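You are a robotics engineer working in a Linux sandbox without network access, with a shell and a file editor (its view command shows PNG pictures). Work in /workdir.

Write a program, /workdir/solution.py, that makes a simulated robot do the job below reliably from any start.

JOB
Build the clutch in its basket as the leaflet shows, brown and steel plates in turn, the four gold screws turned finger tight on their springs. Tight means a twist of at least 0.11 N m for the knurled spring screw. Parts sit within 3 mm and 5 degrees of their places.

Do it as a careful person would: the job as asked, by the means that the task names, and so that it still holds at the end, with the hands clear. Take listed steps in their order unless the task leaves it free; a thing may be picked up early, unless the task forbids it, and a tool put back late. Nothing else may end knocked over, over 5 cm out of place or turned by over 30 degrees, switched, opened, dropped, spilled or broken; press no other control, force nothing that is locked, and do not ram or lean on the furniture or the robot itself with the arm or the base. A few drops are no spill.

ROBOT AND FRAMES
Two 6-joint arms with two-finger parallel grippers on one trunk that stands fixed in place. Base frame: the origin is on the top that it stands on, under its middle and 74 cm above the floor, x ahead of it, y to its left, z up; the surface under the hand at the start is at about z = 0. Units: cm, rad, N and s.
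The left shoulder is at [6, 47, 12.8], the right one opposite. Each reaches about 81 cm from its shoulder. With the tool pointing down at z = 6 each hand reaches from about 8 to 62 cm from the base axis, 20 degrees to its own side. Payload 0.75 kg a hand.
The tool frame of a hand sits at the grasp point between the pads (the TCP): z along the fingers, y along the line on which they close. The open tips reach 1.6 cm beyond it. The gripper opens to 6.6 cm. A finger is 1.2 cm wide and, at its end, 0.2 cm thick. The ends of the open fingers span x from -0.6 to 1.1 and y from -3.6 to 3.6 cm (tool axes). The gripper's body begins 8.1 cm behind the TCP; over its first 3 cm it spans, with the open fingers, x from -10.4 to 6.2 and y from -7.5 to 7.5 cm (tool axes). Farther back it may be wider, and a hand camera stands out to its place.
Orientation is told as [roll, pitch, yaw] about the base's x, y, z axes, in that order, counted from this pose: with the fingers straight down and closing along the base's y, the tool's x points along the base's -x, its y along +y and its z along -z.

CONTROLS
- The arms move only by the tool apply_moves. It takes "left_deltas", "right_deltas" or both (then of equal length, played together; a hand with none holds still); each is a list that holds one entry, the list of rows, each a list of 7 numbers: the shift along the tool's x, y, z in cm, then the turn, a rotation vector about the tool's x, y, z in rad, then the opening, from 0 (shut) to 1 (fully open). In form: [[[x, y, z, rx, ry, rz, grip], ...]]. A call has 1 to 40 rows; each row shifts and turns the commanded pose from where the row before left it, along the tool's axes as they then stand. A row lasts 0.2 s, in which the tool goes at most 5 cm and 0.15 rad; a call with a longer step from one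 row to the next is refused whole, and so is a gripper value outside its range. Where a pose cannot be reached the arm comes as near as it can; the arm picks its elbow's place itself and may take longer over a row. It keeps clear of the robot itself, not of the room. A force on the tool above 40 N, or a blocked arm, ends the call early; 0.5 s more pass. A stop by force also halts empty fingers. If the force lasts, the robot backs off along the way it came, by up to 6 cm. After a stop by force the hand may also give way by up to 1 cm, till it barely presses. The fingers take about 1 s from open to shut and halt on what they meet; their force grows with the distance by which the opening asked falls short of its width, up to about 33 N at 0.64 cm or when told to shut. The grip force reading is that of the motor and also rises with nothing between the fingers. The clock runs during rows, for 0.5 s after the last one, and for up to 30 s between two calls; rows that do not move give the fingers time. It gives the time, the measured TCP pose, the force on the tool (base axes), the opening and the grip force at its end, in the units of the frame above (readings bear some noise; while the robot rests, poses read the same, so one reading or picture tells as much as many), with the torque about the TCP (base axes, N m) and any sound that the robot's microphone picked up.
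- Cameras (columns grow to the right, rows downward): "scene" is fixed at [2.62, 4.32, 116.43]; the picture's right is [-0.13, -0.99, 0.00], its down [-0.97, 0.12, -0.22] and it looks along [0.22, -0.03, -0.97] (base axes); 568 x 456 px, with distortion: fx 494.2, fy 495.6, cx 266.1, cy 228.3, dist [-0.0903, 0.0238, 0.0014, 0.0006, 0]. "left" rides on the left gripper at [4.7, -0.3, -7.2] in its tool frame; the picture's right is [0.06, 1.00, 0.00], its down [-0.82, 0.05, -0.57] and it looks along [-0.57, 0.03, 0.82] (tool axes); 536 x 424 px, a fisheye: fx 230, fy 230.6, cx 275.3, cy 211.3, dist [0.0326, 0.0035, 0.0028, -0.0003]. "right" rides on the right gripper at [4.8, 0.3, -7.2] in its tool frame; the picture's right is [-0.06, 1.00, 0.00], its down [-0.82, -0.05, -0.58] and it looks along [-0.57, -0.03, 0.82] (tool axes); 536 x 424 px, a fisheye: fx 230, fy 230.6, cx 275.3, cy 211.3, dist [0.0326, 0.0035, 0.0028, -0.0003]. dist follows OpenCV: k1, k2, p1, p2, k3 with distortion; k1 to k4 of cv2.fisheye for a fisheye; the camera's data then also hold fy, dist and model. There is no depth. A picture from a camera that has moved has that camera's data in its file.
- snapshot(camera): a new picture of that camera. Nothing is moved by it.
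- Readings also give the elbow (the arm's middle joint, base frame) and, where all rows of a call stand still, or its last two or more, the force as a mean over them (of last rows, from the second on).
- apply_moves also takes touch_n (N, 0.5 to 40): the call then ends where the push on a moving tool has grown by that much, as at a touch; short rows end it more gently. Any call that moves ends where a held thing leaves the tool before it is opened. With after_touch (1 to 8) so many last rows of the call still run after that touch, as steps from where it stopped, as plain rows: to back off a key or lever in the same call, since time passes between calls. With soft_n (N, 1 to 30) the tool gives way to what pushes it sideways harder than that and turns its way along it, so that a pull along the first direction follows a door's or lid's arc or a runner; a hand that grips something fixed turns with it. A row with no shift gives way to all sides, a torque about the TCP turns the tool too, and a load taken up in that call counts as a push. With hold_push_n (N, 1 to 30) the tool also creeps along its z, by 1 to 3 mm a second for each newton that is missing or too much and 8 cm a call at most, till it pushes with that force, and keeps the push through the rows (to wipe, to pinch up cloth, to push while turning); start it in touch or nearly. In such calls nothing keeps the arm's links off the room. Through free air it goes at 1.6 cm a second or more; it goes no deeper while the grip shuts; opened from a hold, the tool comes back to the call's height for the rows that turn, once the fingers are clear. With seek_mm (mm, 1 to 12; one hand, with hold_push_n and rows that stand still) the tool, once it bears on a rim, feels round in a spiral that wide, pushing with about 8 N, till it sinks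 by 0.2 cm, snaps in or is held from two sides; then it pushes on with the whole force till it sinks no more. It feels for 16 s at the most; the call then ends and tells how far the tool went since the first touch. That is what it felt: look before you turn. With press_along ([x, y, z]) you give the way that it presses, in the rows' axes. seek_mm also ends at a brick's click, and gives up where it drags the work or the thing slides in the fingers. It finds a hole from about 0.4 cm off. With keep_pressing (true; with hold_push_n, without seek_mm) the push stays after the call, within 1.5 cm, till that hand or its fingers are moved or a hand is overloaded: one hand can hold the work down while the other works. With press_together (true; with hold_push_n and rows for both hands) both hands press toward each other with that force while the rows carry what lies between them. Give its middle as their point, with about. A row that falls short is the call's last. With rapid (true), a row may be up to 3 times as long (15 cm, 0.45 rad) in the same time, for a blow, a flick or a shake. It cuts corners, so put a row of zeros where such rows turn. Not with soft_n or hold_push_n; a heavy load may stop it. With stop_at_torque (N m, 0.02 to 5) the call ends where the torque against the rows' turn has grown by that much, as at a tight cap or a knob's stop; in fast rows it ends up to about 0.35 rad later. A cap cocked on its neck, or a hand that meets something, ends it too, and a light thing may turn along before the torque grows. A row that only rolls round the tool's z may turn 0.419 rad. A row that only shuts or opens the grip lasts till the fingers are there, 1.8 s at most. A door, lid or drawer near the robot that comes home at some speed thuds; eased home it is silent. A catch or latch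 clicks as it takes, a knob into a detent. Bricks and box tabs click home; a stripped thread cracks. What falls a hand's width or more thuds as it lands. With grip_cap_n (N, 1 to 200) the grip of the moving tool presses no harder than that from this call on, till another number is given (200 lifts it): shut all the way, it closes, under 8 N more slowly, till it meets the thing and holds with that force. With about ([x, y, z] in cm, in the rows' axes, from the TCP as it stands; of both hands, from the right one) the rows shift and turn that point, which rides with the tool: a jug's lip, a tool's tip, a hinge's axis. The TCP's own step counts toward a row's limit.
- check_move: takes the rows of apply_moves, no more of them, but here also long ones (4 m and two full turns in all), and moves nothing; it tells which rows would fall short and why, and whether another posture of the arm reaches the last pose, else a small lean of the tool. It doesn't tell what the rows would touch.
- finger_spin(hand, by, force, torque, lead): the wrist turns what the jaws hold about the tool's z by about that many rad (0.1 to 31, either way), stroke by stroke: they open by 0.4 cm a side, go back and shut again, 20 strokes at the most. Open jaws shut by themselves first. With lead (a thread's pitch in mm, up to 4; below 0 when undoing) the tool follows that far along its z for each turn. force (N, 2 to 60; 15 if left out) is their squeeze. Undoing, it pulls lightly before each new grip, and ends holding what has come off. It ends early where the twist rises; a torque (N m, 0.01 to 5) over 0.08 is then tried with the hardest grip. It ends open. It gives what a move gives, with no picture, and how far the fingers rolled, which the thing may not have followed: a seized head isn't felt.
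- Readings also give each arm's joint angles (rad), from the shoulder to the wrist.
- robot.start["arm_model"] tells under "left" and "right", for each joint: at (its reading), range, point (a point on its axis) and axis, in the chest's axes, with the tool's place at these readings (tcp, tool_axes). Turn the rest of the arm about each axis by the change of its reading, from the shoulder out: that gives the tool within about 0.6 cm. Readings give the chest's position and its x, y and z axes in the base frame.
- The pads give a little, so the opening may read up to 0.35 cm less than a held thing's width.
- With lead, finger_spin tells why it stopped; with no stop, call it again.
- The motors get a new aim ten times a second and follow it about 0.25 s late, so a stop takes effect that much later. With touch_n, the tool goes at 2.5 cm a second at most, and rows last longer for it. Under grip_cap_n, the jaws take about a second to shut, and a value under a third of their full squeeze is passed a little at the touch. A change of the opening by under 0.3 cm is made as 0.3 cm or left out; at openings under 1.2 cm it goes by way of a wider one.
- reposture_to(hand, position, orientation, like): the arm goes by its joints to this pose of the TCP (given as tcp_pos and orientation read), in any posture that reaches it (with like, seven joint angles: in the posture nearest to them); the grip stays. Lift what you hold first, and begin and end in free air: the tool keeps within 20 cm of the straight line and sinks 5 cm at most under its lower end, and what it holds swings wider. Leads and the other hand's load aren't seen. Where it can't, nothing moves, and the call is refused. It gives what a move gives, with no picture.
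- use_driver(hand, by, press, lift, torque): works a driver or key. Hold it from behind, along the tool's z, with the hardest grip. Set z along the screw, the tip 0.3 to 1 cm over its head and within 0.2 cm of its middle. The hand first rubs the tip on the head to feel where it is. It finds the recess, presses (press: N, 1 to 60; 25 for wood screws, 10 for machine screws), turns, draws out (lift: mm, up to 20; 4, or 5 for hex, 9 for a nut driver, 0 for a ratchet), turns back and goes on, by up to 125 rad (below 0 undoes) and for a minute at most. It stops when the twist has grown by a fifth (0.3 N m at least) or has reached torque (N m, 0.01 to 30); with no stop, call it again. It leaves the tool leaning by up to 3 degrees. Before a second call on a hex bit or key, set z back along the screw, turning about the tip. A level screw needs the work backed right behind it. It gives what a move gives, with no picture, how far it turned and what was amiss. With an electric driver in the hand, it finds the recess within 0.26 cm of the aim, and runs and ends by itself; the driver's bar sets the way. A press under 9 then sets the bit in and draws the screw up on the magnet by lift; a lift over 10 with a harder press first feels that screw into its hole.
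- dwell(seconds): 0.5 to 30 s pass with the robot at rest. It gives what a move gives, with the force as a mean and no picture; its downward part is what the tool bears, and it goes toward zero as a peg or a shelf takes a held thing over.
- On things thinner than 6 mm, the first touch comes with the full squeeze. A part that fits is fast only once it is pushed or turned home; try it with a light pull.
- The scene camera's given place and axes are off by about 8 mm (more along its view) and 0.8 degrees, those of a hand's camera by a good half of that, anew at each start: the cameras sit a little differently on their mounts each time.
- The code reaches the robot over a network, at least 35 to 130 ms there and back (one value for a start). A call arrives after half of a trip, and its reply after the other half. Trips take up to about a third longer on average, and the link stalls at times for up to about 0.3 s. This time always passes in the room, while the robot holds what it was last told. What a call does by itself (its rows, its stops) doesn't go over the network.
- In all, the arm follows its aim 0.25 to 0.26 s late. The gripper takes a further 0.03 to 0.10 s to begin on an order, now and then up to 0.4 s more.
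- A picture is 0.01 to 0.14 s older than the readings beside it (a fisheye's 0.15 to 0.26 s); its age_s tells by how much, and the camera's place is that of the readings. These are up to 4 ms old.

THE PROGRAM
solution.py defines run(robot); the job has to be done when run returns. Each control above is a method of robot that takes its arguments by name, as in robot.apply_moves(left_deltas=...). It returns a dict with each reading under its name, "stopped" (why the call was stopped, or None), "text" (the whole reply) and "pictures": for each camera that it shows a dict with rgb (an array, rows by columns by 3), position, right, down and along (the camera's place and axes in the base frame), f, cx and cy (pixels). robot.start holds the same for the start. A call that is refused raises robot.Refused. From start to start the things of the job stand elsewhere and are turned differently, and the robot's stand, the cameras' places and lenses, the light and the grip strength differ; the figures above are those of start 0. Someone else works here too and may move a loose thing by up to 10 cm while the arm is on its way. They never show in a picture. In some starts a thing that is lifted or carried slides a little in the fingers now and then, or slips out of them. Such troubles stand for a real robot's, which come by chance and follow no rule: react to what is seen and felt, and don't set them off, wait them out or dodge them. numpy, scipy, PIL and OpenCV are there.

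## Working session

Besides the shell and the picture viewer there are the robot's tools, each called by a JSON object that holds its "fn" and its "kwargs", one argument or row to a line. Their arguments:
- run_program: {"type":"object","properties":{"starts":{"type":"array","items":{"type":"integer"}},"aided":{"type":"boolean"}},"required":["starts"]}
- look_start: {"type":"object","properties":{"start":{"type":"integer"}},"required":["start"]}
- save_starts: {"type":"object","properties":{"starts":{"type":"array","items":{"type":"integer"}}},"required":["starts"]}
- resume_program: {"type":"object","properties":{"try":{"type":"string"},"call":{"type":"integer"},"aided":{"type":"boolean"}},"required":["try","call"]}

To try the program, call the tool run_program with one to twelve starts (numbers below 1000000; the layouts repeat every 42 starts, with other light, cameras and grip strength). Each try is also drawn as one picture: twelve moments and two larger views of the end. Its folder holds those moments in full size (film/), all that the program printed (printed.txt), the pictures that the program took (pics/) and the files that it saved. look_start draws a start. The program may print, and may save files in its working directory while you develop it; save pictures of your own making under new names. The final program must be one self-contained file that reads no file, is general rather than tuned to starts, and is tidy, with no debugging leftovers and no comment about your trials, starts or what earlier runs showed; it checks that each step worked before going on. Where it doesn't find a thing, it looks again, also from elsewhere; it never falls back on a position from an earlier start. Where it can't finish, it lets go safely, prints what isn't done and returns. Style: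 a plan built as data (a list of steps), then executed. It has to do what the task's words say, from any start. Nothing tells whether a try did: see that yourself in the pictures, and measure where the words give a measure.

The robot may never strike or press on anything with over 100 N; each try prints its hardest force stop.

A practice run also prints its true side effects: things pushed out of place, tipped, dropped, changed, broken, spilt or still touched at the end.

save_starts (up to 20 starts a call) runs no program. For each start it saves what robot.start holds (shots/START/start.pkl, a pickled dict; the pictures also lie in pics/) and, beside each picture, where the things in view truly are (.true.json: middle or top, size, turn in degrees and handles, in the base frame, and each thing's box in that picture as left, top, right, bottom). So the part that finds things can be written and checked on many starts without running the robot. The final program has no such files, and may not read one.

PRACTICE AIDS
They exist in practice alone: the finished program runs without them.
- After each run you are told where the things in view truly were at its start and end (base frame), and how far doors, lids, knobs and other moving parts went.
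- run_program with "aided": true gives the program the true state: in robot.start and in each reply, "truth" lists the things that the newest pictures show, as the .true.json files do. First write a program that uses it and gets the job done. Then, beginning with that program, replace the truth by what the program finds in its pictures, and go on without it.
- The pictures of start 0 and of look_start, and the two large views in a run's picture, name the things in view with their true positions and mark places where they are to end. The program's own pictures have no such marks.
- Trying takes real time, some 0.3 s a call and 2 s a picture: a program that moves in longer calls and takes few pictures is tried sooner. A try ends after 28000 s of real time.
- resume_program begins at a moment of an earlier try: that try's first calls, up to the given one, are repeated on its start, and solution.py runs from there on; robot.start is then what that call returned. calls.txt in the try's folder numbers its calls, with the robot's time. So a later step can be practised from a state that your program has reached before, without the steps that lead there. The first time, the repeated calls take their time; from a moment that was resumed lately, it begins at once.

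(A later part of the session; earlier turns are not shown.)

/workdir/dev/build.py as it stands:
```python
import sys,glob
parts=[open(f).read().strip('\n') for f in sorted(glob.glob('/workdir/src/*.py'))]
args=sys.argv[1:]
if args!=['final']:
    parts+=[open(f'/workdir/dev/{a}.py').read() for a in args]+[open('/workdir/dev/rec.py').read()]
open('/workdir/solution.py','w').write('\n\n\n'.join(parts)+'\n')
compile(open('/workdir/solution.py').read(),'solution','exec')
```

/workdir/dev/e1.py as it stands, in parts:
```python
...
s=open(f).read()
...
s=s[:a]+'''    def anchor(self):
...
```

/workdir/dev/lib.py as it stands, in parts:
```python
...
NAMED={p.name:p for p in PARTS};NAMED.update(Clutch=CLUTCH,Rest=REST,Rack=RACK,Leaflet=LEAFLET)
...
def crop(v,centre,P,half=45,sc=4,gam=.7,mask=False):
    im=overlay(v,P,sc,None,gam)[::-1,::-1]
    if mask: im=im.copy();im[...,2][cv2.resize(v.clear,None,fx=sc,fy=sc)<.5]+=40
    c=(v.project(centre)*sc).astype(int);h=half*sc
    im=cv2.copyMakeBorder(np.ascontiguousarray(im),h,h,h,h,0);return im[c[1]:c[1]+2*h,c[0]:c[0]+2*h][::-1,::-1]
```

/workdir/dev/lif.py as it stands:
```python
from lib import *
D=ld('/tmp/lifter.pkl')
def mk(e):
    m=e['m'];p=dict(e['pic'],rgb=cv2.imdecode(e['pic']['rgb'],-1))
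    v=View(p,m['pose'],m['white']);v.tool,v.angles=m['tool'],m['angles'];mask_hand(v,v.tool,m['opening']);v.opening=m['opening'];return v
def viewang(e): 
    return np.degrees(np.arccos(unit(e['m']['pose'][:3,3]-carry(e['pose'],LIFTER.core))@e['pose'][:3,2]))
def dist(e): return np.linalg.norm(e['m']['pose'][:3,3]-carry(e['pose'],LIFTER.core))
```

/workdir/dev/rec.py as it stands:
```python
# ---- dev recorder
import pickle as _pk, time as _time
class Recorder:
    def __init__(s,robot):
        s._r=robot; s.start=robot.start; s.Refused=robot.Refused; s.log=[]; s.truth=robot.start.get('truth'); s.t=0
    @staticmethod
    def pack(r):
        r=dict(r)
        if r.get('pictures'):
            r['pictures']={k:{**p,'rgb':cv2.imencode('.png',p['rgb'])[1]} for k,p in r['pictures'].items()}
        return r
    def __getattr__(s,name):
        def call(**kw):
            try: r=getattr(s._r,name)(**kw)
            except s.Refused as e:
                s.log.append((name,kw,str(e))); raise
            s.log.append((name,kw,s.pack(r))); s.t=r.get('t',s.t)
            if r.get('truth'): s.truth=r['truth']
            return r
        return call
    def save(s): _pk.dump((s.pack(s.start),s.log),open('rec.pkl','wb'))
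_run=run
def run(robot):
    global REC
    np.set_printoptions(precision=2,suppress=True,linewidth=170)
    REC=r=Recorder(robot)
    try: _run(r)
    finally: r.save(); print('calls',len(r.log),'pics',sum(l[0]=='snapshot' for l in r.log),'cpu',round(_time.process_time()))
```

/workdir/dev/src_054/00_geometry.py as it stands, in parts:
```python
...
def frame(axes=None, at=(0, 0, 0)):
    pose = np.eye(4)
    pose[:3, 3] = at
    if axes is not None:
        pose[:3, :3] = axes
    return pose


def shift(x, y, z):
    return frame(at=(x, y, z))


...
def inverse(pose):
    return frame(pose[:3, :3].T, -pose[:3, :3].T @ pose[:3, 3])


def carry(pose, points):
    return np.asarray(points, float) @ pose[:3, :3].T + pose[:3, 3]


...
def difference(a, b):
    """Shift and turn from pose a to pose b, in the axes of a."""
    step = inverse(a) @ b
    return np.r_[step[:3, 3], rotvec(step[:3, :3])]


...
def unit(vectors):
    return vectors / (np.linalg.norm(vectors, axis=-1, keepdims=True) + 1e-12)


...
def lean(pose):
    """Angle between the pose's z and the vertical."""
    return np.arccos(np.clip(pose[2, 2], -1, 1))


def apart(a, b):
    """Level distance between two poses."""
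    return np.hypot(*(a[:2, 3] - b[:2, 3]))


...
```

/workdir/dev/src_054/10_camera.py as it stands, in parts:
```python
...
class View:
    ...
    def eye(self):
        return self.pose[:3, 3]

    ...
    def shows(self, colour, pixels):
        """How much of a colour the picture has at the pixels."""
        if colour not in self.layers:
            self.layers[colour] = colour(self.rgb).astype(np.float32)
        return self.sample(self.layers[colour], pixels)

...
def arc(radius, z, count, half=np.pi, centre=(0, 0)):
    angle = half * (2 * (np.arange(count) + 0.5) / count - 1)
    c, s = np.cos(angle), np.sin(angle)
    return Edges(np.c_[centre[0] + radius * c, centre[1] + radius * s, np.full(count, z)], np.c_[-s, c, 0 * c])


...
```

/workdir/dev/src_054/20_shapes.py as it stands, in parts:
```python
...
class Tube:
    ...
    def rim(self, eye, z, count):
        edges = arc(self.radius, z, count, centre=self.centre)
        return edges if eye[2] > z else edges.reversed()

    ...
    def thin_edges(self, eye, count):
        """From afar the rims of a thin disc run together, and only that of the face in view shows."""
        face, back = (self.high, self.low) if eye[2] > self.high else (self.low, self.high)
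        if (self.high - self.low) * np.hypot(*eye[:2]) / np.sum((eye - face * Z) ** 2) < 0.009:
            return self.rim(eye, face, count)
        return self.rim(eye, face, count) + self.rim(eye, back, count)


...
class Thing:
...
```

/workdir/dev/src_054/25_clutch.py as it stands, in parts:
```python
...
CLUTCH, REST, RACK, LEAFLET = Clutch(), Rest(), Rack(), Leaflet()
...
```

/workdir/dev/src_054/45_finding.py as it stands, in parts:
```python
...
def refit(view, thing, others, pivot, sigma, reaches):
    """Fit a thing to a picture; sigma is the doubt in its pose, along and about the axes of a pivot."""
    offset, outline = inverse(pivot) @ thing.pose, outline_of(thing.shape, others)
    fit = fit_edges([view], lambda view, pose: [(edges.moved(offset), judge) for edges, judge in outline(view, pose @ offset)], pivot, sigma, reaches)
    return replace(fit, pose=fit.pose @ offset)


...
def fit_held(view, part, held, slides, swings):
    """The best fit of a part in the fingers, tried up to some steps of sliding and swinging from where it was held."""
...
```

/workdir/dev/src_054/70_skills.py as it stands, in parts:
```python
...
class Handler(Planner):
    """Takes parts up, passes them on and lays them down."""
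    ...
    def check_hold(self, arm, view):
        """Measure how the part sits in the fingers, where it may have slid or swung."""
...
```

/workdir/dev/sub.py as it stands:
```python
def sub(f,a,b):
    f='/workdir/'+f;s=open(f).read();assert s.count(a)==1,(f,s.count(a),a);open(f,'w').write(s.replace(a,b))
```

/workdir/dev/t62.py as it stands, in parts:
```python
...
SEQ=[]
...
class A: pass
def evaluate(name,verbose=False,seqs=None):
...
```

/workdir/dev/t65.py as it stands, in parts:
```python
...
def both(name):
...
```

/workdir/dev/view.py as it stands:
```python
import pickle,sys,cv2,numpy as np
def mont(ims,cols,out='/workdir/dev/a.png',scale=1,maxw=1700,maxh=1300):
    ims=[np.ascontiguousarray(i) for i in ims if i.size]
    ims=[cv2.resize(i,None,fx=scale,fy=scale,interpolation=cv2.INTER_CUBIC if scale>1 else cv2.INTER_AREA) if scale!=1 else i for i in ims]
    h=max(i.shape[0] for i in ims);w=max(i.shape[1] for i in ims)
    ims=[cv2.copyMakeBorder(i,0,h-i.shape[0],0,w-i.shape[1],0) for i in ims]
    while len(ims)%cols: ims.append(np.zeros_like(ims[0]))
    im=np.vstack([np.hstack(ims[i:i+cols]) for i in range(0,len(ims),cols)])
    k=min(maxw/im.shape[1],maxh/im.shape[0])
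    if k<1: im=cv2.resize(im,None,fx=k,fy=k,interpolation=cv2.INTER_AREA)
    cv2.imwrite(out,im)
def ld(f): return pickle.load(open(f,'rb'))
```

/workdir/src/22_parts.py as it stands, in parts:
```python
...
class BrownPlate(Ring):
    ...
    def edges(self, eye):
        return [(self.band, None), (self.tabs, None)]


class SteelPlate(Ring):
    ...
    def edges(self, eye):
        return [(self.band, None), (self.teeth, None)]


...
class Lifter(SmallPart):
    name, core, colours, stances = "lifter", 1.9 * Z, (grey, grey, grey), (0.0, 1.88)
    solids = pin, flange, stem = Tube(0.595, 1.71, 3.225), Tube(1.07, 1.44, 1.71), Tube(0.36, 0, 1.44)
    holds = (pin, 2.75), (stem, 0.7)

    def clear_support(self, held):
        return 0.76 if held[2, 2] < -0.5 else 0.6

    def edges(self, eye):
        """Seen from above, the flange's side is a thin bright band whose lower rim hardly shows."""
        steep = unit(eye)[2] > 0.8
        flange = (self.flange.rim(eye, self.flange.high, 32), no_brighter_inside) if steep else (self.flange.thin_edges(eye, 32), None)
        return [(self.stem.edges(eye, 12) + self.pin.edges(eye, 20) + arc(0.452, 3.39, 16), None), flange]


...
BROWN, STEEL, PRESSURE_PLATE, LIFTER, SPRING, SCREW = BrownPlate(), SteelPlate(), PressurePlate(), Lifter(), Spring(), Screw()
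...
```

```bash
cd /workdir/runs; for d in 056*; do echo "## $d"; sed -n '/===== lifter/,$p' $d/log.txt | grep -E 'locate|spot|grasp|hold|part at|lowered|press|settled|TROUBLE|INSERT|HAND' | sed -e 's/ clutch .* part at/   at/' -e 's/^\[[0-9]* v[0-9]*\] //' -e 's/^hold (.*) w/hold w/' | cut -c1-120; done
```

```text
## 056_start1740
locate lifter [ 36.5 -27.1   1.9] score 0.73 truth err [ 0.6  0.  -0.5] tilt 0/0 yaw -12
spot (1.1 0.0 0.2 mm|-0.1 -0.3 -0.0) 0.56 0.56 n82 truth err [ 1.6  0.1 -0.3] tilt 0/1 yaw -12
grasp right w 1.06 of 1.19 miss (0.5 -0.2 1.1 mm|-0.0 1.0 0.0)
hold w 1.06 [9] max 0.81 n72 truth err [1.5 0.3 1.1] tilt 0/0 yaw -12
INSERT right slope 0.11
hold w 1.06 [9] max 0.82 n74 truth err [0.5 1.3 0.2] tilt 0/1 yaw 9
   at (0.1 0.9 114.6 mm|0.8 -0.7 -0.0)
hold w 1.06 [9] max 0.79 n72 truth err [-0.1  1.2  0.7] tilt 1/0 yaw 9
   at (0.1 -0.2 61.9 mm|0.3 -0.2 0.1)
hold w 1.06 [9] max 0.82 n71 truth err [0.7 1.1 0.8] tilt 2/1 yaw 9
   at (0.5 0.4 48.9 mm|-0.8 0.4 0.0)
lowered True
settled False 0.64 0.62 0.61 0.35 n85 False
settled (-0.1 0.3 -0.1 mm|-0.0 -0.3 -0.0) 0.64 0.63 0.44 0.39 n84 truth err [-0.2  0.3 -0.1] tilt 0/0 yaw 9
settled False 0.55 0.52 0.39 0.32 n84 False
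settled (-0.7 -0.4 0.7 mm|-0.4 0.6 0.0) 0.61 0.63 0.48 0.51 n84 truth err [-0.5 -0.3  0.7] tilt 0/1 yaw 9
## 056_start26
locate lifter [45.4 -3.2  1.9] score 0.77 truth err [0.4 0.8 0.1] tilt 0/1 yaw -174
spot (-0.6 0.6 -0.5 mm|0.4 1.3 0.0) 0.64 0.62 n84 truth err [ 0.2  1.3 -0.4] tilt 0/0 yaw -174
grasp right w 1.05 of 1.19 miss (1.1 0.5 -1.2 mm|-0.4 0.0 0.1)
hold w 1.05 [9] max 0.92 n69 truth err [-0.2  1.6  0.6] tilt 1/2 yaw -176
INSERT right slope 0.13
hold w 1.05 [9] max 0.82 n77 truth err [0.3 0.2 0.8] tilt 1/1 yaw -145
   at (-1.4 0.9 111.0 mm|0.0 -0.5 0.1)
hold w 1.05 [9] max 0.79 n75 truth err [-0.7 -0.1  1.3] tilt 1/1 yaw -146
   at (-0.3 -0.2 62.3 mm|0.7 0.3 -0.2)
hold w 1.05 [9] max 0.81 n74 truth err [-0.3  0.2  0.5] tilt 1/1 yaw -146
   at (-0.2 0.0 49.6 mm|0.4 0.8 -0.0)
lowered True
settled False 0.72 0.73 0.73 0.43 n85 False
settled (-0.4 0.2 0.4 mm|-0.7 0.8 -0.0) 0.65 0.64 0.51 0.49 n84 truth err [-0.1  0.4  0.4] tilt 0/1 yaw -146
settled (-0.0 0.2 1.1 mm|-0.2 -0.1 0.0) 0.77 0.77 0.62 0.55 n100 truth err [-0.   0.3  1.1] tilt 0/0 yaw -146
settled (0.2 -0.5 1.4 mm|0.4 -0.2 0.0) 0.88 0.68 0.48 0.51 n101 truth err [ 0.2 -0.6  1.4] tilt 0/0 yaw -146
## 056_start34400
locate lifter [42.6  7.2  1.7] score 0.73 truth err [ 2.4 -0.  -2.5] tilt 0/1 yaw 70
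spot (-0.5 -1.7 -0.1 mm|-0.6 1.1 -0.0) 0.71 0.71 n83 truth err [ 2.2 -1.6 -2.6] tilt 0/1 yaw 70
grasp left w 1.05 of 1.19 miss (-1.3 0.6 0.1 mm|-0.4 -0.3 0.1)
hold w 1.05 [9] max 0.85 n80 truth err [ 0.7 -0.6 -0.2] tilt 1/1 yaw 70
INSERT left slope 0.14
hold w 1.05 [9] max 0.81 n77 truth err [-0.2 -0.9  0.7] tilt 1/0 yaw 25
   at (1.7 1.2 113.6 mm|-0.4 -0.3 0.3)
hold w 1.05 [9] max 0.83 n77 truth err [ 0.4 -1.2  0.2] tilt 1/1 yaw 25
   at (-0.9 0.5 60.0 mm|0.6 0.4 -0.0)
hold w 1.05 [9] max 0.83 n77 truth err [ 0.  -1.3 -0.3] tilt 0/0 yaw 25
   at (-0.1 0.3 62.6 mm|0.2 -0.0 -0.0)
hold w 1.05 [9] max 0.81 n78 truth err [ 0.  -1.1 -0. ] tilt 1/2 yaw 24
   at (-0.4 -0.5 48.6 mm|1.1 0.8 -0.3)
lowered True
settled False 0.74 0.73 0.73 0.51 n84 False
settled (0.1 -0.0 0.8 mm|-0.1 -0.4 0.0) 0.69 0.70 0.49 0.54 n84 truth err [-0.   0.   0.8] tilt 0/0 yaw 25
settled (0.0 -0.1 -0.0 mm|-0.4 1.0 -0.0) 0.58 0.56 0.26 0.30 n84 truth err [ 0.3  0.1 -0. ] tilt 0/1 yaw 25
settled (-0.1 0.6 1.2 mm|0.1 0.1 -0.0) 0.76 0.77 0.47 0.44 n102 truth err [-0.1  0.6  1.2] tilt 0/0 yaw 25
## 056_start38290
locate lifter [ 7.9 -8.4  1.9] score 0.77 truth err [-0.4  0.7 -0.1] tilt 0/1 yaw 29
spot (0.4 1.4 0.1 mm|0.7 -0.3 0.0) 0.65 0.65 n86 truth err [-0.1  1.8 -0. ] tilt 0/0 yaw 29
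grasp right w 1.05 of 1.19 miss (-0.5 0.0 1.1 mm|0.4 0.3 -0.1)
hold w 1.05 [9] max 0.94 n79 truth err [0.4 0.7 0.8] tilt 1/1 yaw 29
INSERT right slope 0.30
hold w 1.05 [9] max 0.90 n79 truth err [0.6 0.4 1. ] tilt 0/0 yaw -2
   at (-0.7 -1.2 111.3 mm|0.1 0.1 0.0)
hold w 1.05 [9] max 0.89 n78 truth err [1.  0.8 1.1] tilt 0/0 yaw -2
   at (-0.2 0.4 61.1 mm|0.4 -0.0 0.1)
hold w 1.05 [162] max 0.76 n78 truth err [0.2 0.2 1. ] tilt 1/1 yaw -2
   at (0.2 -0.6 51.3 mm|-0.8 -0.1 0.1)
lowered True
settled (-0.2 -0.3 1.0 mm|-0.2 0.4 -0.0) 0.76 0.72 0.46 0.39 n83 truth err [-0.1 -0.2  1. ] tilt 0/0 yaw -3
## 056_start5009
locate lifter [47.2 -4.1  1.9] score 0.73 truth err [ 0.1  0.9 -0.4] tilt 0/0 yaw -33
spot (0.7 -0.3 -0.1 mm|0.3 0.1 -0.0) 0.65 0.66 n82 truth err [ 0.8  0.5 -0.5] tilt 0/0 yaw -33
grasp right w 1.05 of 1.19 miss (-0.1 -0.4 0.6 mm|0.2 0.2 -0.1)
hold w 1.05 [9] max 0.90 n76 truth err [ 0.6  0.2 -0.1] tilt 0/1 yaw -33
INSERT right slope 0.11
hold w 1.05 [9] max 0.91 n76 truth err [0.8 0.7 0.1] tilt 0/0 yaw -32
   at (-1.3 -0.5 113.3 mm|0.2 0.3 -0.3)
hold w 1.05 [9] max 0.87 n76 truth err [ 0.4  0.1 -0.1] tilt 0/1 yaw -32
   at (0.4 -0.6 62.2 mm|-1.2 0.3 0.0)
hold w 1.05 [9] max 0.87 n76 truth err [0.8 1.3 0.1] tilt 1/2 yaw -32
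   at (-0.6 -0.6 59.4 mm|-1.4 1.0 0.4)
hold w 1.05 [9] max 0.84 n76 truth err [0.7 0.9 0.3] tilt 1/1 yaw -32
   at (0.7 0.6 62.8 mm|-0.6 -0.2 0.3)
hold w 1.05 [9] max 0.91 n76 truth err [ 0.1  0.4 -0. ] tilt 1/2 yaw -32
   at (-0.3 -0.5 61.4 mm|-2.0 1.0 -0.2)
hold w 1.05 [9] max 0.83 n75 truth err [0.8 0.4 0.4] tilt 1/1 yaw -32
   at (-0.4 -1.2 60.8 mm|0.4 -0.4 0.4)
hold w 1.05 [9] max 0.88 n76 truth err [0.  0.1 0.3] tilt 1/0 yaw -32
   at (0.1 -0.3 61.6 mm|-0.2 0.4 0.1)
hold w 1.05 [9] max 0.87 n76 truth err [0.7 1.1 0.1] tilt 1/0 yaw -32
   at (0.5 0.7 49.5 mm|0.0 0.4 0.4)
lowered True
settled False 0.72 0.73 0.76 0.46 n83 False
settled (0.3 0.6 0.3 mm|-0.5 -0.4 -0.0) 0.74 0.74 0.54 0.52 n84 truth err [0.1 0.8 0.3] tilt 0/1 yaw -32
settled (0.2 -0.1 0.3 mm|-0.9 0.6 -0.0) 0.63 0.60 0.62 0.38 n84 truth err [0.4 0.2 0.3] tilt 0/1 yaw -32
settled (0.2 -0.6 1.5 mm|0.2 0.0 0.0) 0.81 0.68 0.48 0.48 n102 truth err [ 0.2 -0.6  1.5] tilt 0/0 yaw -32
## 056_start808
locate lifter [40.6 -0.6  1.9] score 0.73 truth err [1.8 1.1 0.1] tilt 0/1 yaw -5
spot (-0.6 -1.4 -1.0 mm|-0.3 -0.4 -0.0) 0.58 0.58 n83 truth err [ 1.1 -0.2 -0.9] tilt 0/1 yaw -5
grasp left w 1.05 of 1.19 miss (1.2 0.5 0.6 mm|-0.5 0.4 -0.3)
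hold w 1.05 [9] max 0.83 n75 truth err [ 0.2 -1.2 -0.7] tilt 2/1 yaw -4
INSERT left slope 0.14
hold w 1.05 [9] max 0.77 n74 truth err [ 0.7 -0.9  0.1] tilt 1/2 yaw 11
   at (3.0 -1.0 110.4 mm|-1.8 -1.1 0.3)
hold w 1.05 [9] max 0.78 n74 truth err [ 0.8 -0.8  0.4] tilt 2/0 yaw 11
   at (-1.1 0.6 61.8 mm|0.3 0.2 0.0)
hold w 1.05 [9] max 0.78 n74 truth err [ 1.  -1.3  0.3] tilt 2/0 yaw 11
   at (-0.1 0.2 61.9 mm|0.3 -0.2 -0.1)
hold w 1.05 [9] max 0.80 n74 truth err [ 0.5 -1.3 -0.8] tilt 2/1 yaw 11
   at (0.4 -0.8 49.0 mm|1.0 -0.1 0.1)
lowered True
settled False 0.62 0.61 0.56 0.39 n85 False
settled (-0.6 -0.7 0.3 mm|-1.0 0.8 -0.0) 0.64 0.62 0.38 0.37 n80 truth err [-0.3 -0.4  0.3] tilt 0/1 yaw 12
settled (-0.3 0.3 0.7 mm|-0.1 0.4 -0.0) 0.61 0.60 0.43 0.31 n82 truth err [-0.2  0.3  0.7] tilt 0/0 yaw 12
settled (-1.2 0.3 0.3 mm|0.2 1.0 -0.0) 0.70 0.70 0.40 0.40 n81 truth err [-0.9  0.3  0.3] tilt 0/1 yaw 12
```

```bash
cd /workdir/dev; cat > t69.py <<'E'
from lif import *
F=[e for e in D if not e['held'] and e['sup']>.45]
for e in F:
    e['v']=mk(e);T=[Thing(NAMED[n],p) for n,p,b in e['m']['things'] if n in NAMED and n!='lifter']
    e['seat']=e['pose'][2,3]>4
    if 'clutch' in e['m']:
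        cw=[t for t in T if t.shape is CLUTCH][0].pose;T=[Thing(t.shape,e['m']['clutch']@inverse(cw)@t.pose) for t in T]
    e['o']=[t for t in T if apart(t.pose,e['pose'])<12]
print(len(F),sum(e['seat'] for e in F),np.percentile([np.linalg.norm(carry(inverse(e['pose']),e['v'].eye)) for e in F],[0,5,50,95]),np.percentile([np.linalg.norm(carry(inverse(e['pose']),e['m']['pose'][:3,3])) for e in D if e['held']],[0,5,50,95,100]))
def ev(name):
    out={0:[],1:[]};err=[]
    for e in F:
        th=Thing(LIFTER,e['pose'])
        f=refit(e['v'],th,e['o'],frame(at=th.core),[.08,.08,.3,.04,.04,.03] if e['seat'] else [.4,.4,.12,.02,.02,.05],(5,3,2,1.5));out[int(e['seat'])].append(f.support)
        if e['seat'] and 'clutch' in e['m']: err.append((inverse(e['m']['clutch'])@f.pose)[2,3]-4.6)
    print(name,*[np.percentile(out[k],[3,10,50,90]).round(2) for k in (0,1)],'z err',np.percentile(err,[5,50,95]).round(2),flush=True)
ev('current')
def setup(dims,fl,tip=(.452,3.39)):
    L=Lifter;L.solids=L.pin,L.flange,L.stem=dims;LIFTER.solids=dims
    L.edges=lambda s,eye:[(s.stem.edges(eye,12)+s.pin.edges(eye,20)+arc(*tip,16)+fl(s,eye),None)]
new=Lifter.solids
setup((Tube(0.58,1.65,3.22),Tube(1.11,1.43,1.65),Tube(0.37,0,1.43)),lambda s,eye:s.flange.thin_edges(eye,32),(.457,3.42));ev('old')
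setup(new,lambda s,eye:s.flange.thin_edges(eye,32));ev('new thin')
setup(new,lambda s,eye:replace(s.flange,radius=1.1).thin_edges(eye,32));ev('new thin 1.1')
setup(new,lambda s,eye:replace(s.flange,radius=1.1,high=1.66).thin_edges(eye,32));ev('new thin 1.1 1.66')
E
python t69.py
```

```text
170 102 [11.074 13.84  16.026 18.741] [ 7.702 10.753 11.936 12.785 13.28 ]
current [0.57 0.59 0.66 0.78] [0.55 0.57 0.65 0.75] z err [-0.09  0.13  0.34]
old [0.64 0.76 0.86 0.91] [0.69 0.73 0.81 0.9 ] z err [-0.14  0.11  0.32]
new thin [0.68 0.73 0.81 0.88] [0.65 0.69 0.8  0.9 ] z err [-0.08  0.18  0.4 ]
new thin 1.1 [0.69 0.77 0.84 0.9 ] [0.67 0.72 0.82 0.91] z err [-0.12  0.1   0.26]
new thin 1.1 1.66 [0.73 0.76 0.86 0.92] [0.69 0.73 0.82 0.91] z err [-0.12  0.12  0.28]
```

```bash
cd /workdir; cat > dev/e.py <<'E'
from sub import sub
sub('src/22_parts.py',"Tube(1.07, 1.44, 1.71)","Tube(1.1, 1.44, 1.69)")
sub('src/22_parts.py',"""        \"\"\"Seen from above, the flange's side is a thin bright band whose lower rim hardly shows.\"\"\"
        steep = unit(eye)[2] > 0.8
        flange = (self.flange.rim(eye, self.flange.high, 32), no_brighter_inside) if steep else (self.flange.thin_edges(eye, 32), None)
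""","""        \"\"\"From close above, the flange's side shows as a thin bright band, of which only the inner edge is sure.\"\"\"
        close_above = np.linalg.norm(eye) < 13.5 and unit(eye)[2] > 0.8
        flange = (arc(1.07, 1.71, 32), no_brighter_inside) if close_above else (self.flange.thin_edges(eye, 32), None)
""")
E
python dev/e.py; sed -n '/^class Lifter/,/^class Spring/p' src/22_parts.py; cd dev; cat > t70.py <<'E'
import t62
t62.evaluate('now',True)
exec(open('t65.py').read().split('b=np.array')[0]);both('now')
E
(python t69.py | head -2 > /tmp/o1.txt & python t70.py > /tmp/o2.txt; wait); cat /tmp/o1.txt /tmp/o2.txt
```

```text
class Lifter(SmallPart):
    name, core, colours, stances = "lifter", 1.9 * Z, (grey, grey, grey), (0.0, 1.88)
    solids = pin, flange, stem = Tube(0.595, 1.71, 3.225), Tube(1.1, 1.44, 1.69), Tube(0.36, 0, 1.44)
    holds = (pin, 2.75), (stem, 0.7)

    def clear_support(self, held):
        return 0.76 if held[2, 2] < -0.5 else 0.6

    def edges(self, eye):
        """From close above, the flange's side shows as a thin bright band, of which only the inner edge is sure."""
        close_above = np.linalg.norm(eye) < 13.5 and unit(eye)[2] > 0.8
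        flange = (arc(1.07, 1.71, 32), no_brighter_inside) if close_above else (self.flange.thin_edges(eye, 32), None)
        return [(self.stem.edges(eye, 12) + self.pin.edges(eye, 20) + arc(0.452, 3.39, 16), None), flange]


class Spring(SmallPart):
170 102 [11.074 13.84  16.026 18.741] [ 7.702 10.753 11.936 12.785 13.28 ]
current [0.72 0.77 0.86 0.92] [0.67 0.72 0.82 0.91] z err [-0.12  0.11  0.27]
037_start1331 109 57/61(59)
037_start1740 106 1/1(79) 2/3(73) 1/1(79) 4/4(76) 7/4(73) 4/4(79) 1/2(77) 5/6(80) 6/6(85) 6/6(78) 4/5(79) 4/5(81) 3/5(76) 4/5(81) 4/5(81) 4/5(77) 2/4(79) 4/5(80) 4/5(80) 1/3(81) 4/6(77) 5/6(80) 1/3(77) 7/21(70) 15/16(80) 18/17(71) 17/18(73) 17/17(77) 18/17(72) 17/17(79) 15/16(74) 8/10(81) 8/10(77) 7/7(80) 2/3(72) 2/2(82) 1/1(76)
now 556 trouble 0 |err|>3.5: 2 >8: 1 rms 0.74 sup pct [0.64 0.71 0.76 0.81 0.87] tip [-0.46  0.05] [0.65 0.28]
now 147 x z swing tipx [-0.42  0.58 -0.17 -0.37] [0.45 0.61 0.68 0.51] sup 0.797 |tip|>1.5: 0.01Traceback (most recent call last):
  File "/workdir/dev/t69.py", line 22, in <module>
    setup((Tube(0.58,1.65,3.22),Tube(1.11,1.43,1.65),Tube(0.37,0,1.43)),lambda s,eye:s.flange.thin_edges(eye,32),(.457,3.42));ev('old')
                                                                                                                              ~~^^^^^^^
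  File "/workdir/dev/t69.py", line 16, in ev
    print(name,*[np.percentile(out[k],[3,10,50,90]).round(2) for k in (0,1)],'z err',np.percentile(err,[5,50,95]).round(2),flush=True)
    ~~~~~^^^^^^^^^^^^^^^^^^^^^^^^^^^^^^^^^^^^^^^^^^^^^^^^^^^^^^^^^^^^^^^^^^^^^^^^^^^^^^^^^^^^^^^^^^^^^^^^^^^^^^^^^^^^^^^^^^^^^^^^^^^^^
BrokenPipeError: [Errno 32] Broken pipe
Exception ignored on flushing sys.stdout:
BrokenPipeError: [Errno 32] Broken pipe
```

```bash
cd /workdir/dev; cat > t71.py <<'E'
from t62 import *
s=[s for s in SEQ if s[0]['run']=='037_start1740' and s[0]['i']==106][0]
arm=A();arm.load=Thing(LIFTER,np.eye(4));arm.held=arm.grasped=s[0]['m']['held'];ims=[]
for k,e in enumerate(s[:25]):
    v=mk(e);arm.tool=e['m']['tool'];arm.opening=e['m']['opening']
    if k==23:
        for f in (fit_held(v,LIFTER,arm.grasped,1,1),fit_held(v,LIFTER,arm.grasped,4,8)):
            print(f.support,np.degrees(lean(f.pose)),difference(e['m']['clutch']@shift(0,0,4.9),f.pose))
            ims.append(crop(v,carry(f.pose,LIFTER.core),[pts(v,LIFTER,f.pose)],42,5,.7))
        ims.append(crop(v,carry(f.pose,LIFTER.core),np.zeros((0,3)),42,5,.7));print(e['truth'],e['m']['clutch'][:3,3])
    Handler.check_hold(None,arm,v)
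cv2.imwrite('a.png',np.hstack(ims))
E
python t71.py
```

```text
0.6388888888888888 8.812364902760164 [-0.367 -0.142  0.776 -0.096  0.123  0.263]
0.7 6.6064499115831445 [-0.343 -0.127  0.902 -0.075  0.09   0.264]
(array([26.566, -9.753,  7.3  ]), {'name': 'clutch lifter', 'centre': [27.7, -10.1, 7.3], 'size': [2.2, 2.2, 3.4], 'yaw': 11.0, 'tilt': 21, 'foot_top_z': [5.2, 9.4]}) [26.878 -9.603 -0.014]
```

View /workdir/dev/a.png

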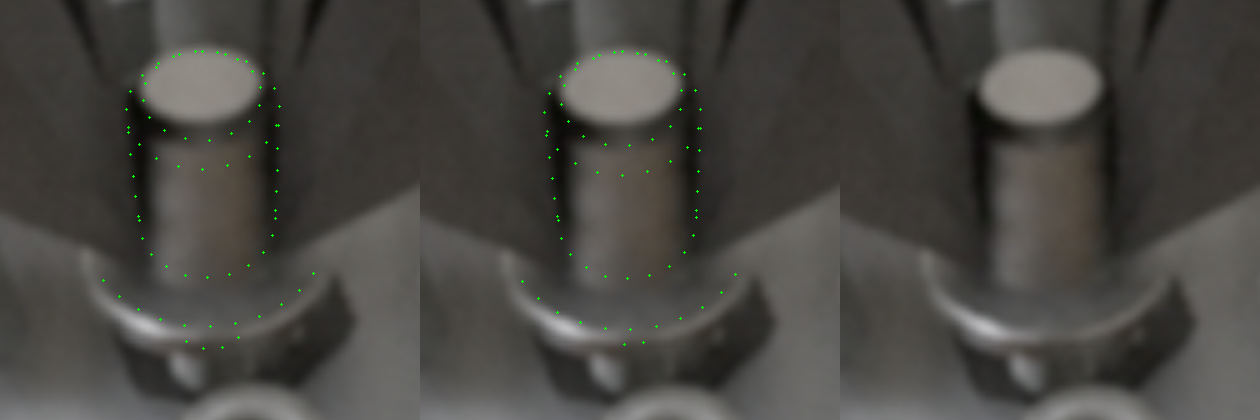

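```bash
cd /workdir; python dev/build.py final; diff dev/solution_final_b.py solution.py; cp solution.py dev/solution_final_c.py; python -c "import solution"; rm -rf __pycache__; cat dev/chk.py | head -30
```

```text
364a365,368
> def no_brighter_inside(inner, outer):
>     return ramp(outer.sum(-1) / (inner.sum(-1) + 1), 0.85, 1.05)
> 
> 
757c761
<     solids = pin, flange, stem = Tube(0.58, 1.65, 3.22), Tube(1.11, 1.43, 1.65), Tube(0.37, 0, 1.43)
---
>     solids = pin, flange, stem = Tube(0.595, 1.71, 3.225), Tube(1.1, 1.44, 1.69), Tube(0.36, 0, 1.44)
759a764,766
>     def clear_support(self, held):
>         return 0.76 if held[2, 2] < -0.5 else 0.6
> 
761,762c768,771
<         tip = arc(0.457, 3.42, 16)
<         return [(self.stem.edges(eye, 12) + self.flange.thin_edges(eye, 32) + self.pin.edges(eye, 20) + tip, None)]
---
>         """From close above, the flange's side shows as a thin bright band, of which only the inner edge is sure."""
>         close_above = np.linalg.norm(eye) < 13.5 and unit(eye)[2] > 0.8
>         flange = (arc(1.07, 1.71, 32), no_brighter_inside) if close_above else (self.flange.thin_edges(eye, 32), None)
>         return [(self.stem.edges(eye, 12) + self.pin.edges(eye, 20) + arc(0.452, 3.39, 16), None), flange]
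import glob,re,sys
import numpy as np
for f in sorted(glob.glob('/workdir/runs/%s*/log.txt'%sys.argv[1])):
    steps=open(f).read().split('===== ')[2:];notes=[];tw=[];rel=[]
    for s in steps:
        L=s.split('\n');name=L[0].split(' t ')[0]
        if name.startswith('tight'):
            S=[(int(re.search(r'turned (-?\d+)',l)[1]),float(re.search(r'tw (-?[\d.]+)',l)[1])) for l in L if 'stroke made' in l]
            tw.append('%.2f'%np.mean(sorted(t for _,t in S)[-3:]))
            if max(abs(a) for a,_ in S[-3:])>6: notes.append((name,S[-5:]))
        else:
            S=[l for l in L if 'settled' in l and 'truth err' in l]
            e=[float(x) for x in S[-1].split('truth err [')[1].split(']')[0].split()] if S else [99]
            if max(map(abs,e))>3.2 or int(re.search(r'tilt (\d+)',S[-1])[1])>5: notes.append((name,S[-1:]))
            if 'brown' in name or 'steel' in name: rel+=[L[i-1].split('part at (')[1].split()[2][:2] for i,l in enumerate(L) if 'lowered True' in l]
    print(f.split('/')[3],len(steps),'tw',*tw,'rel',*rel,notes or 'ok')
```

{"fn": "run_program", "kwargs": {
  "starts": [40140,40475,40801,41122,41467,41814]
}}

```text
start 40140: the program ran to its end; ended at 2314 s after 1352 calls; force stops 0; side effects: none; picture: runs/057_start40140/film.png
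truly, at the start (base frame, cm): brown friction plate middle [28.5, 19.0, 1.5], turned -90.0 degrees; steel clutch plate middle [28.5, -19.0, 1.4], turned -90.0 degrees; brown friction plate middle [28.5, 35.0, 1.5], turned -90.0 degrees; steel clutch plate middle [21.7, -37.8, 0.9], turned -94.0 degrees; brown friction plate middle [44.5, 19.0, 1.5], turned -90.0 degrees; clutch lifter middle [53.0, -28.3, 1.0], turned -147.0 degrees; pressure plate middle [44.0, 43.5, 1.3], turned -154.0 degrees; green clutch spring middle [52.6, -23.2, 1.2], turned -62.0 degrees; green clutch spring middle [16.4, -16.0, 1.2], turned 20.0 degrees; green clutch spring middle [37.0, -26.7, 1.2], turned 125.0 degrees; green clutch spring middle [46.9, 8.1, 1.2], turned 3.0 degrees; knurled spring screw middle [48.0, -5.2, 1.2], turned -122.0 degrees; knurled spring screw middle [38.3, -40.8, 1.2], turned -41.0 degrees; knurled spring screw middle [53.2, -34.6, 1.2], turned -87.0 degrees; knurled spring screw middle [41.6, -30.0, 1.2], turned 162.0 degrees; leaflet middle [65.4, 2.2, 13.3], turned -89.0 degrees
truly, at the end (base frame, cm): brown friction plate middle [33.0, 0.0, 4.8], turned 180.0 degrees; brown friction plate middle [33.0, 0.0, 5.8], turned -180.0 degrees; brown friction plate middle [33.0, 0.0, 5.3], turned 180.0 degrees; clutch lifter middle [33.0, 0.0, 6.3], turned -8.0 degrees; pressure plate middle [33.0, 0.0, 7.2], turned 90.0 degrees; green clutch spring middle [31.0, -2.0, 8.0], turned -35.0 degrees; green clutch spring middle [34.9, -2.0, 8.0], turned -88.0 degrees; green clutch spring middle [31.0, 1.9, 8.0], turned -114.0 degrees; green clutch spring middle [34.9, 1.9, 8.0], turned -55.0 degrees; knurled spring screw middle [34.9, 1.9, 9.4], turned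 117.0 degrees; knurled spring screw middle [34.9, -1.9, 9.4], turned -83.0 degrees; knurled spring screw middle [31.1, -1.9, 9.4], turned -59.0 degrees; knurled spring screw middle [31.1, 1.9, 9.4], turned 101.0 degrees
spring 2: the spring is not where it was
spring 4: the spring is not where it was

start 40475: the program ran to its end; ended at 2307 s after 1331 calls; force stops 0; side effects: none; picture: runs/057_start40475/film.png
truly, at the start (base frame, cm): brown friction plate middle [23.5, 14.0, 1.5], turned -90.0 degrees; steel clutch plate middle [23.5, -24.0, 1.4], turned -90.0 degrees; brown friction plate middle [23.5, 30.0, 1.5], turned -90.0 degrees; steel clutch plate middle [25.1, -41.0, 1.4], turned -93.0 degrees; brown friction plate middle [39.5, 14.0, 1.5], turned -90.0 degrees; clutch lifter middle [32.7, -20.1, 1.7], turned 117.0 degrees; pressure plate middle [41.2, 40.9, 1.3], turned -130.0 degrees; green clutch spring middle [45.2, 1.4, 1.2], turned 177.0 degrees; green clutch spring middle [38.6, -25.8, 1.2], turned -88.0 degrees; green clutch spring middle [47.1, -33.6, 1.2], turned 84.0 degrees; knurled spring screw middle [16.7, -19.7, 1.2], turned 59.0 degrees; knurled spring screw middle [27.7, -41.1, 0.9], turned 139.0 degrees; knurled spring screw middle [40.4, -6.6, 1.2], turned -109.0 degrees; knurled spring screw middle [39.8, -48.7, 1.2], turned -85.0 degrees; leaflet middle [59.7, -4.1, 13.3], turned -84.0 degrees
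truly, at the end (base frame, cm): brown friction plate middle [28.0, -5.0, 4.8], turned -90.0 degrees; brown friction plate middle [27.9, -5.0, 5.8], turned 180.0 degrees; brown friction plate middle [28.0, -5.0, 5.3], turned -90.0 degrees; pressure plate middle [28.0, -4.9, 7.2], turned 180.0 degrees; green clutch spring middle [29.9, -3.1, 8.0], turned -166.0 degrees; green clutch spring middle [26.1, -3.1, 8.0], turned 1.0 degrees; green clutch spring middle [29.9, -6.9, 8.0], turned 172.0 degrees; green clutch spring middle [26.1, -7.0, 8.0], turned 116.0 degrees; knurled spring screw middle [26.1, -3.1, 9.4], turned -86.0 degrees; knurled spring screw middle [29.9, -6.9, 9.4], turned -159.0 degrees; knurled spring screw middle [29.9, -3.1, 9.4], turned 75.0 degrees; knurled spring screw middle [26.1, -6.9, 9.4], turned 92.0 degrees
screw 3: the fingers missed the screw
screw 4: the fingers missed the screw
screw 4: the right arm cannot reach a pose
screw 4: the fingers missed the screw

start 40801: the program ran to its end; ended at 2494 s after 1370 calls; force stops 0; side effects: none; picture: runs/057_start40801/film.png
truly, at the start (base frame, cm): brown friction plate middle [28.5, 9.0, 1.5], turned -90.0 degrees; steel clutch plate middle [14.5, -17.7, 0.1], turned -121.0 degrees; brown friction plate middle [28.5, 25.0, 1.5], turned -90.0 degrees; steel clutch plate middle [30.0, -43.8, 1.4], turned -87.0 degrees; brown friction plate middle [44.5, 9.0, 1.5], turned -90.0 degrees; clutch lifter middle [44.1, -58.9, 1.7], turned 73.0 degrees; pressure plate middle [48.9, 36.2, 1.3], turned 66.0 degrees; green clutch spring middle [49.8, -7.4, 1.2], turned 3.0 degrees; green clutch spring middle [52.4, -16.1, 1.2], turned -167.0 degrees; green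 clutch spring middle [38.9, -40.4, 1.2], turned 147.0 degrees; green clutch spring middle [48.3, -2.5, 1.2], turned -53.0 degrees; knurled spring screw middle [38.9, -16.8, 2.1], turned -81.0 degrees; knurled spring screw middle [25.4, -21.0, 1.0], turned -164.0 degrees; knurled spring screw middle [44.3, -35.3, 1.2], turned -38.0 degrees; knurled spring screw middle [27.0, -44.7, 1.3], turned -13.0 degrees; leaflet middle [67.0, -0.5, 13.3], turned -87.0 degrees
truly, at the end (base frame, cm): brown friction plate middle [33.0, -10.0, 4.8], turned 0.0 degrees; brown friction plate middle [33.0, -10.0, 5.8], turned 90.0 degrees; brown friction plate middle [33.0, -10.0, 5.3], turned 180.0 degrees; pressure plate middle [32.9, -10.0, 7.2], turned -90.0 degrees; green clutch spring middle [31.1, -8.0, 8.0], turned 51.0 degrees; green clutch spring middle [31.0, -11.9, 8.0], turned -136.0 degrees; green clutch spring middle [34.9, -12.0, 8.0], turned -124.0 degrees; green clutch spring middle [34.9, -8.1, 8.0], turned -20.0 degrees; knurled spring screw middle [34.9, -8.1, 9.4], turned -23.0 degrees; knurled spring screw middle [31.1, -8.1, 9.4], turned -159.0 degrees; knurled spring screw middle [31.1, -11.9, 9.4], turned -106.0 degrees; knurled spring screw middle [34.9, -11.9, 9.4], turned 72.0 degrees

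start 41122: the program ran to its end; ended at 2176 s after 1267 calls; force stops 0; side effects: none; picture: runs/057_start41122/film.png
truly, at the start (base frame, cm): brown friction plate middle [28.5, 19.0, 1.5], turned -90.0 degrees; steel clutch plate middle [28.7, -19.1, 1.4], turned -91.0 degrees; brown friction plate middle [28.5, 35.0, 1.5], turned -90.0 degrees; steel clutch plate middle [28.5, -35.0, 1.4], turned -90.0 degrees; brown friction plate middle [44.5, 19.0, 1.5], turned -90.0 degrees; clutch lifter middle [40.6, -22.0, 1.7], turned 101.0 degrees; pressure plate middle [58.5, 35.1, 1.3], turned -110.0 degrees; green clutch spring middle [43.0, -15.7, 1.2], turned -157.0 degrees; green clutch spring middle [46.8, 6.9, 1.2], turned 114.0 degrees; green clutch spring middle [49.5, -9.6, 1.2], turned 37.0 degrees; green clutch spring middle [53.3, -29.2, 1.2], turned -27.0 degrees; knurled spring screw middle [23.7, -30.8, 1.2], turned -30.0 degrees; knurled spring screw middle [23.4, -12.0, 1.2], turned 7.0 degrees; knurled spring screw middle [32.3, -44.1, 1.2], turned -138.0 degrees; knurled spring screw middle [47.1, -3.6, 1.2], turned -13.0 degrees; leaflet middle [66.7, -2.4, 13.3], turned -90.0 degrees
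truly, at the end (base frame, cm): brown friction plate middle [33.0, 0.0, 4.8], turned 180.0 degrees; brown friction plate middle [33.0, 0.0, 5.8], turned 180.0 degrees; brown friction plate middle [33.0, 0.0, 5.3], turned 180.0 degrees; clutch lifter middle [33.0, 0.0, 6.3], turned 116.0 degrees; pressure plate middle [33.0, 0.0, 7.2], turned 180.0 degrees; green clutch spring middle [31.1, 2.0, 8.0], turned -88.0 degrees; green clutch spring middle [34.9, 2.0, 8.0], turned 40.0 degrees; green clutch spring middle [31.1, -1.8, 8.0], turned 65.0 degrees; green clutch spring middle [34.9, -1.9, 8.0], turned 63.0 degrees; knurled spring screw middle [31.1, -1.9, 9.4], turned 5.0 degrees; knurled spring screw middle [31.1, 1.9, 9.4], turned 1.0 degrees; knurled spring screw middle [34.9, -1.9, 9.4], turned -95.0 degrees; knurled spring screw middle [34.9, 1.9, 9.4], turned 62.0 degrees

start 41467: the program ran to its end; ended at 1996 s after 1196 calls; force stops 0; side effects: none; picture: runs/057_start41467/film.png
truly, at the start (base frame, cm): brown friction plate middle [23.5, 14.0, 1.5], turned -90.0 degrees; steel clutch plate middle [30.4, -21.7, 0.9], turned -93.0 degrees; brown friction plate middle [23.5, 30.0, 1.5], turned -90.0 degrees; steel clutch plate middle [9.9, -28.4, 0.1], turned -62.0 degrees; brown friction plate middle [39.5, 14.0, 1.5], turned -90.0 degrees; clutch lifter middle [11.9, -10.5, 1.7], turned 161.0 degrees; pressure plate middle [52.7, 34.0, 1.3], turned 113.0 degrees; green clutch spring middle [30.8, -35.8, 1.2], turned -87.0 degrees; green clutch spring middle [39.1, -16.6, 1.2], turned 32.0 degrees; green clutch spring middle [39.2, -5.0, 1.2], turned 13.0 degrees; green clutch spring middle [39.7, -26.2, 1.2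], turned -140.0 degrees; knurled spring screw middle [35.3, -45.6, 1.2], turned 133.0 degrees; knurled spring screw middle [42.6, -14.0, 1.2], turned -155.0 degrees; knurled spring screw middle [45.9, -47.4, 1.2], turned 9.0 degrees; knurled spring screw middle [40.3, -8.6, 1.2], turned 71.0 degrees; leaflet middle [59.9, -2.2, 13.3], turned -85.0 degrees
truly, at the end (base frame, cm): brown friction plate middle [28.0, -5.0, 4.8], turned -90.0 degrees; brown friction plate middle [27.9, -5.0, 5.8], turned -180.0 degrees; brown friction plate middle [28.0, -5.0, 5.3], turned -90.0 degrees; clutch lifter middle [28.0, -5.0, 6.3], turned 130.0 degrees; pressure plate middle [28.0, -5.0, 7.2], turned 0.0 degrees; green clutch spring middle [29.9, -7.0, 8.0], turned -14.0 degrees; green clutch spring middle [26.0, -3.1, 8.0], turned 91.0 degrees; green clutch spring middle [29.8, -3.1, 8.0], turned 29.0 degrees; green clutch spring middle [26.0, -7.0, 8.0], turned -83.0 degrees; knurled spring screw middle [26.1, -6.9, 9.4], turned 174.0 degrees; knurled spring screw middle [26.1, -3.1, 9.4], turned 97.0 degrees; knurled spring screw middle [29.9, -6.9, 9.4], turned -123.0 degrees; knurled spring screw middle [29.9, -3.1, 9.4], turned -165.0 degrees

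start 41814: the program ran to its end; ended at 2279 s after 1347 calls; force stops 0; side effects: none; picture: runs/057_start41814/film.png
truly, at the start (base frame, cm): brown friction plate middle [23.5, 14.0, 1.5], turned -90.0 degrees; steel clutch plate middle [23.5, -24.0, 1.4], turned -90.0 degrees; brown friction plate middle [23.5, 30.0, 1.5], turned -90.0 degrees; steel clutch plate middle [23.3, -38.7, 1.4], turned -91.0 degrees; brown friction plate middle [39.5, 14.0, 1.5], turned -90.0 degrees; clutch lifter middle [40.4, -15.0, 1.7], turned 54.0 degrees; pressure plate middle [47.3, 38.4, 1.3], turned 44.0 degrees; green clutch spring middle [42.4, 0.8, 1.2], turned 10.0 degrees; green clutch spring middle [31.7, -31.9, 1.2], turned 139.0 degrees; green clutch spring middle [17.0, -14.6, 1.2], turned -2.0 degrees; green clutch spring middle [40.4, -46.4, 1.2], turned 116.0 degrees; knurled spring screw middle [17.1, -4.0, 1.0], turned 89.0 degrees; knurled spring screw middle [20.3, -24.8, 1.9], turned 45.0 degrees; knurled spring screw middle [33.6, -47.1, 1.2], turned 40.0 degrees; knurled spring screw middle [45.2, -41.1, 1.2], turned 85.0 degrees; leaflet middle [60.2, -12.4, 13.3], turned -89.0 degrees
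truly, at the end (base frame, cm): brown friction plate middle [28.0, -5.0, 4.8], turned -90.0 degrees; brown friction plate middle [28.0, -5.0, 5.8], turned -180.0 degrees; brown friction plate middle [28.0, -5.0, 5.3], turned -90.0 degrees; clutch lifter middle [28.0, -5.0, 6.3], turned 55.0 degrees; pressure plate middle [27.9, -5.0, 7.2], turned 0.0 degrees; green clutch spring middle [26.0, -3.0, 8.0], turned -6.0 degrees; green clutch spring middle [26.0, -6.9, 8.0], turned -177.0 degrees; green clutch spring middle [29.9, -3.0, 8.0], turned -3.0 degrees; green clutch spring middle [29.9, -6.9, 8.0], turned -141.0 degrees; knurled spring screw middle [29.9, -3.1, 9.4], turned 90.0 degrees; knurled spring screw middle [26.1, -3.1, 9.4], turned -60.0 degrees; knurled spring screw middle [29.9, -6.9, 9.4], turned -161.0 degrees; knurled spring screw middle [26.1, -6.9, 9.4], turned -174.0 degrees
screw 1: the fingers missed the screw
screw 1: the screw is not where it was
```

```bash
cd /workdir/dev; cat lastpics.py; python lastpics.py 057_start40475 3; cp a.png a1.png; python lastpics.py 057_start40801 3; cp a.png a2.png; python lastpics.py 054_start39181 3 >/dev/null; python -c "
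import cv2,numpy as np
a,b=cv2.imread('a1.png'),cv2.imread('a2.png');cv2.imwrite('a.png',np.vstack([a,b]))"; cat pm2.py; head -5 ../runs/057_start40475/calls.txt; grep -c . ../runs/057_start40475/calls.txt
```

```text
import sys,glob,os,cv2,numpy as np
from view import mont
ims=[]
for d in sorted(glob.glob(f'/workdir/runs/{sys.argv[1]}*')):
    F=sorted((f for f in glob.glob(d+'/pics/*.png') if 'scene' not in f),key=lambda f:int(os.path.basename(f).split('_')[0]))
    for f in F[-int(sys.argv[2]):]:
        im=cv2.imread(f)[30:260,130:420][::-1,::-1];im=cv2.resize((255*(im/255.)**.75).astype(np.uint8),None,fx=1.9,fy=1.9,interpolation=cv2.INTER_CUBIC)
        cv2.putText(im,os.path.basename(d)[4:]+' '+os.path.basename(f)[:-4],(5,20),0,.6,(0,255,255),2);ims.append(im)
mont(ims,3)
import sys,glob,os,cv2,numpy as np
from view import mont
d=glob.glob(f'/workdir/runs/{sys.argv[1]}*')[0];a,b=int(sys.argv[2]),int(sys.argv[3]);box=eval(sys.argv[4]);sc=float(sys.argv[5]);cols=int(sys.argv[6])
ims=[]
for f in sorted((f for f in glob.glob(d+'/pics/*.png') if 'scene' not in f),key=lambda f:int(os.path.basename(f).split('_')[0])):
    if a<=int(os.path.basename(f).split('_')[0])<=b:
        im=cv2.imread(f)[box[0]:box[1],box[2]:box[3]][::-1,::-1];im=cv2.resize((255*(im/255.)**.75).astype(np.uint8),None,fx=sc,fy=sc,interpolation=cv2.INTER_CUBIC)
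        cv2.putText(im,os.path.basename(f)[:-4],(5,20),0,.6,(0,255,255),2);ims.append(im)
mont(ims,cols,out='/workdir/dev/'+(sys.argv[7] if len(sys.argv)>7 else 'a.png'))
1 0.4 s snapshot
2 0.5 s snapshot
3 2.4 s reposture_to
4 6.6 s apply_moves
5 7.5 s reposture_to
1331
```

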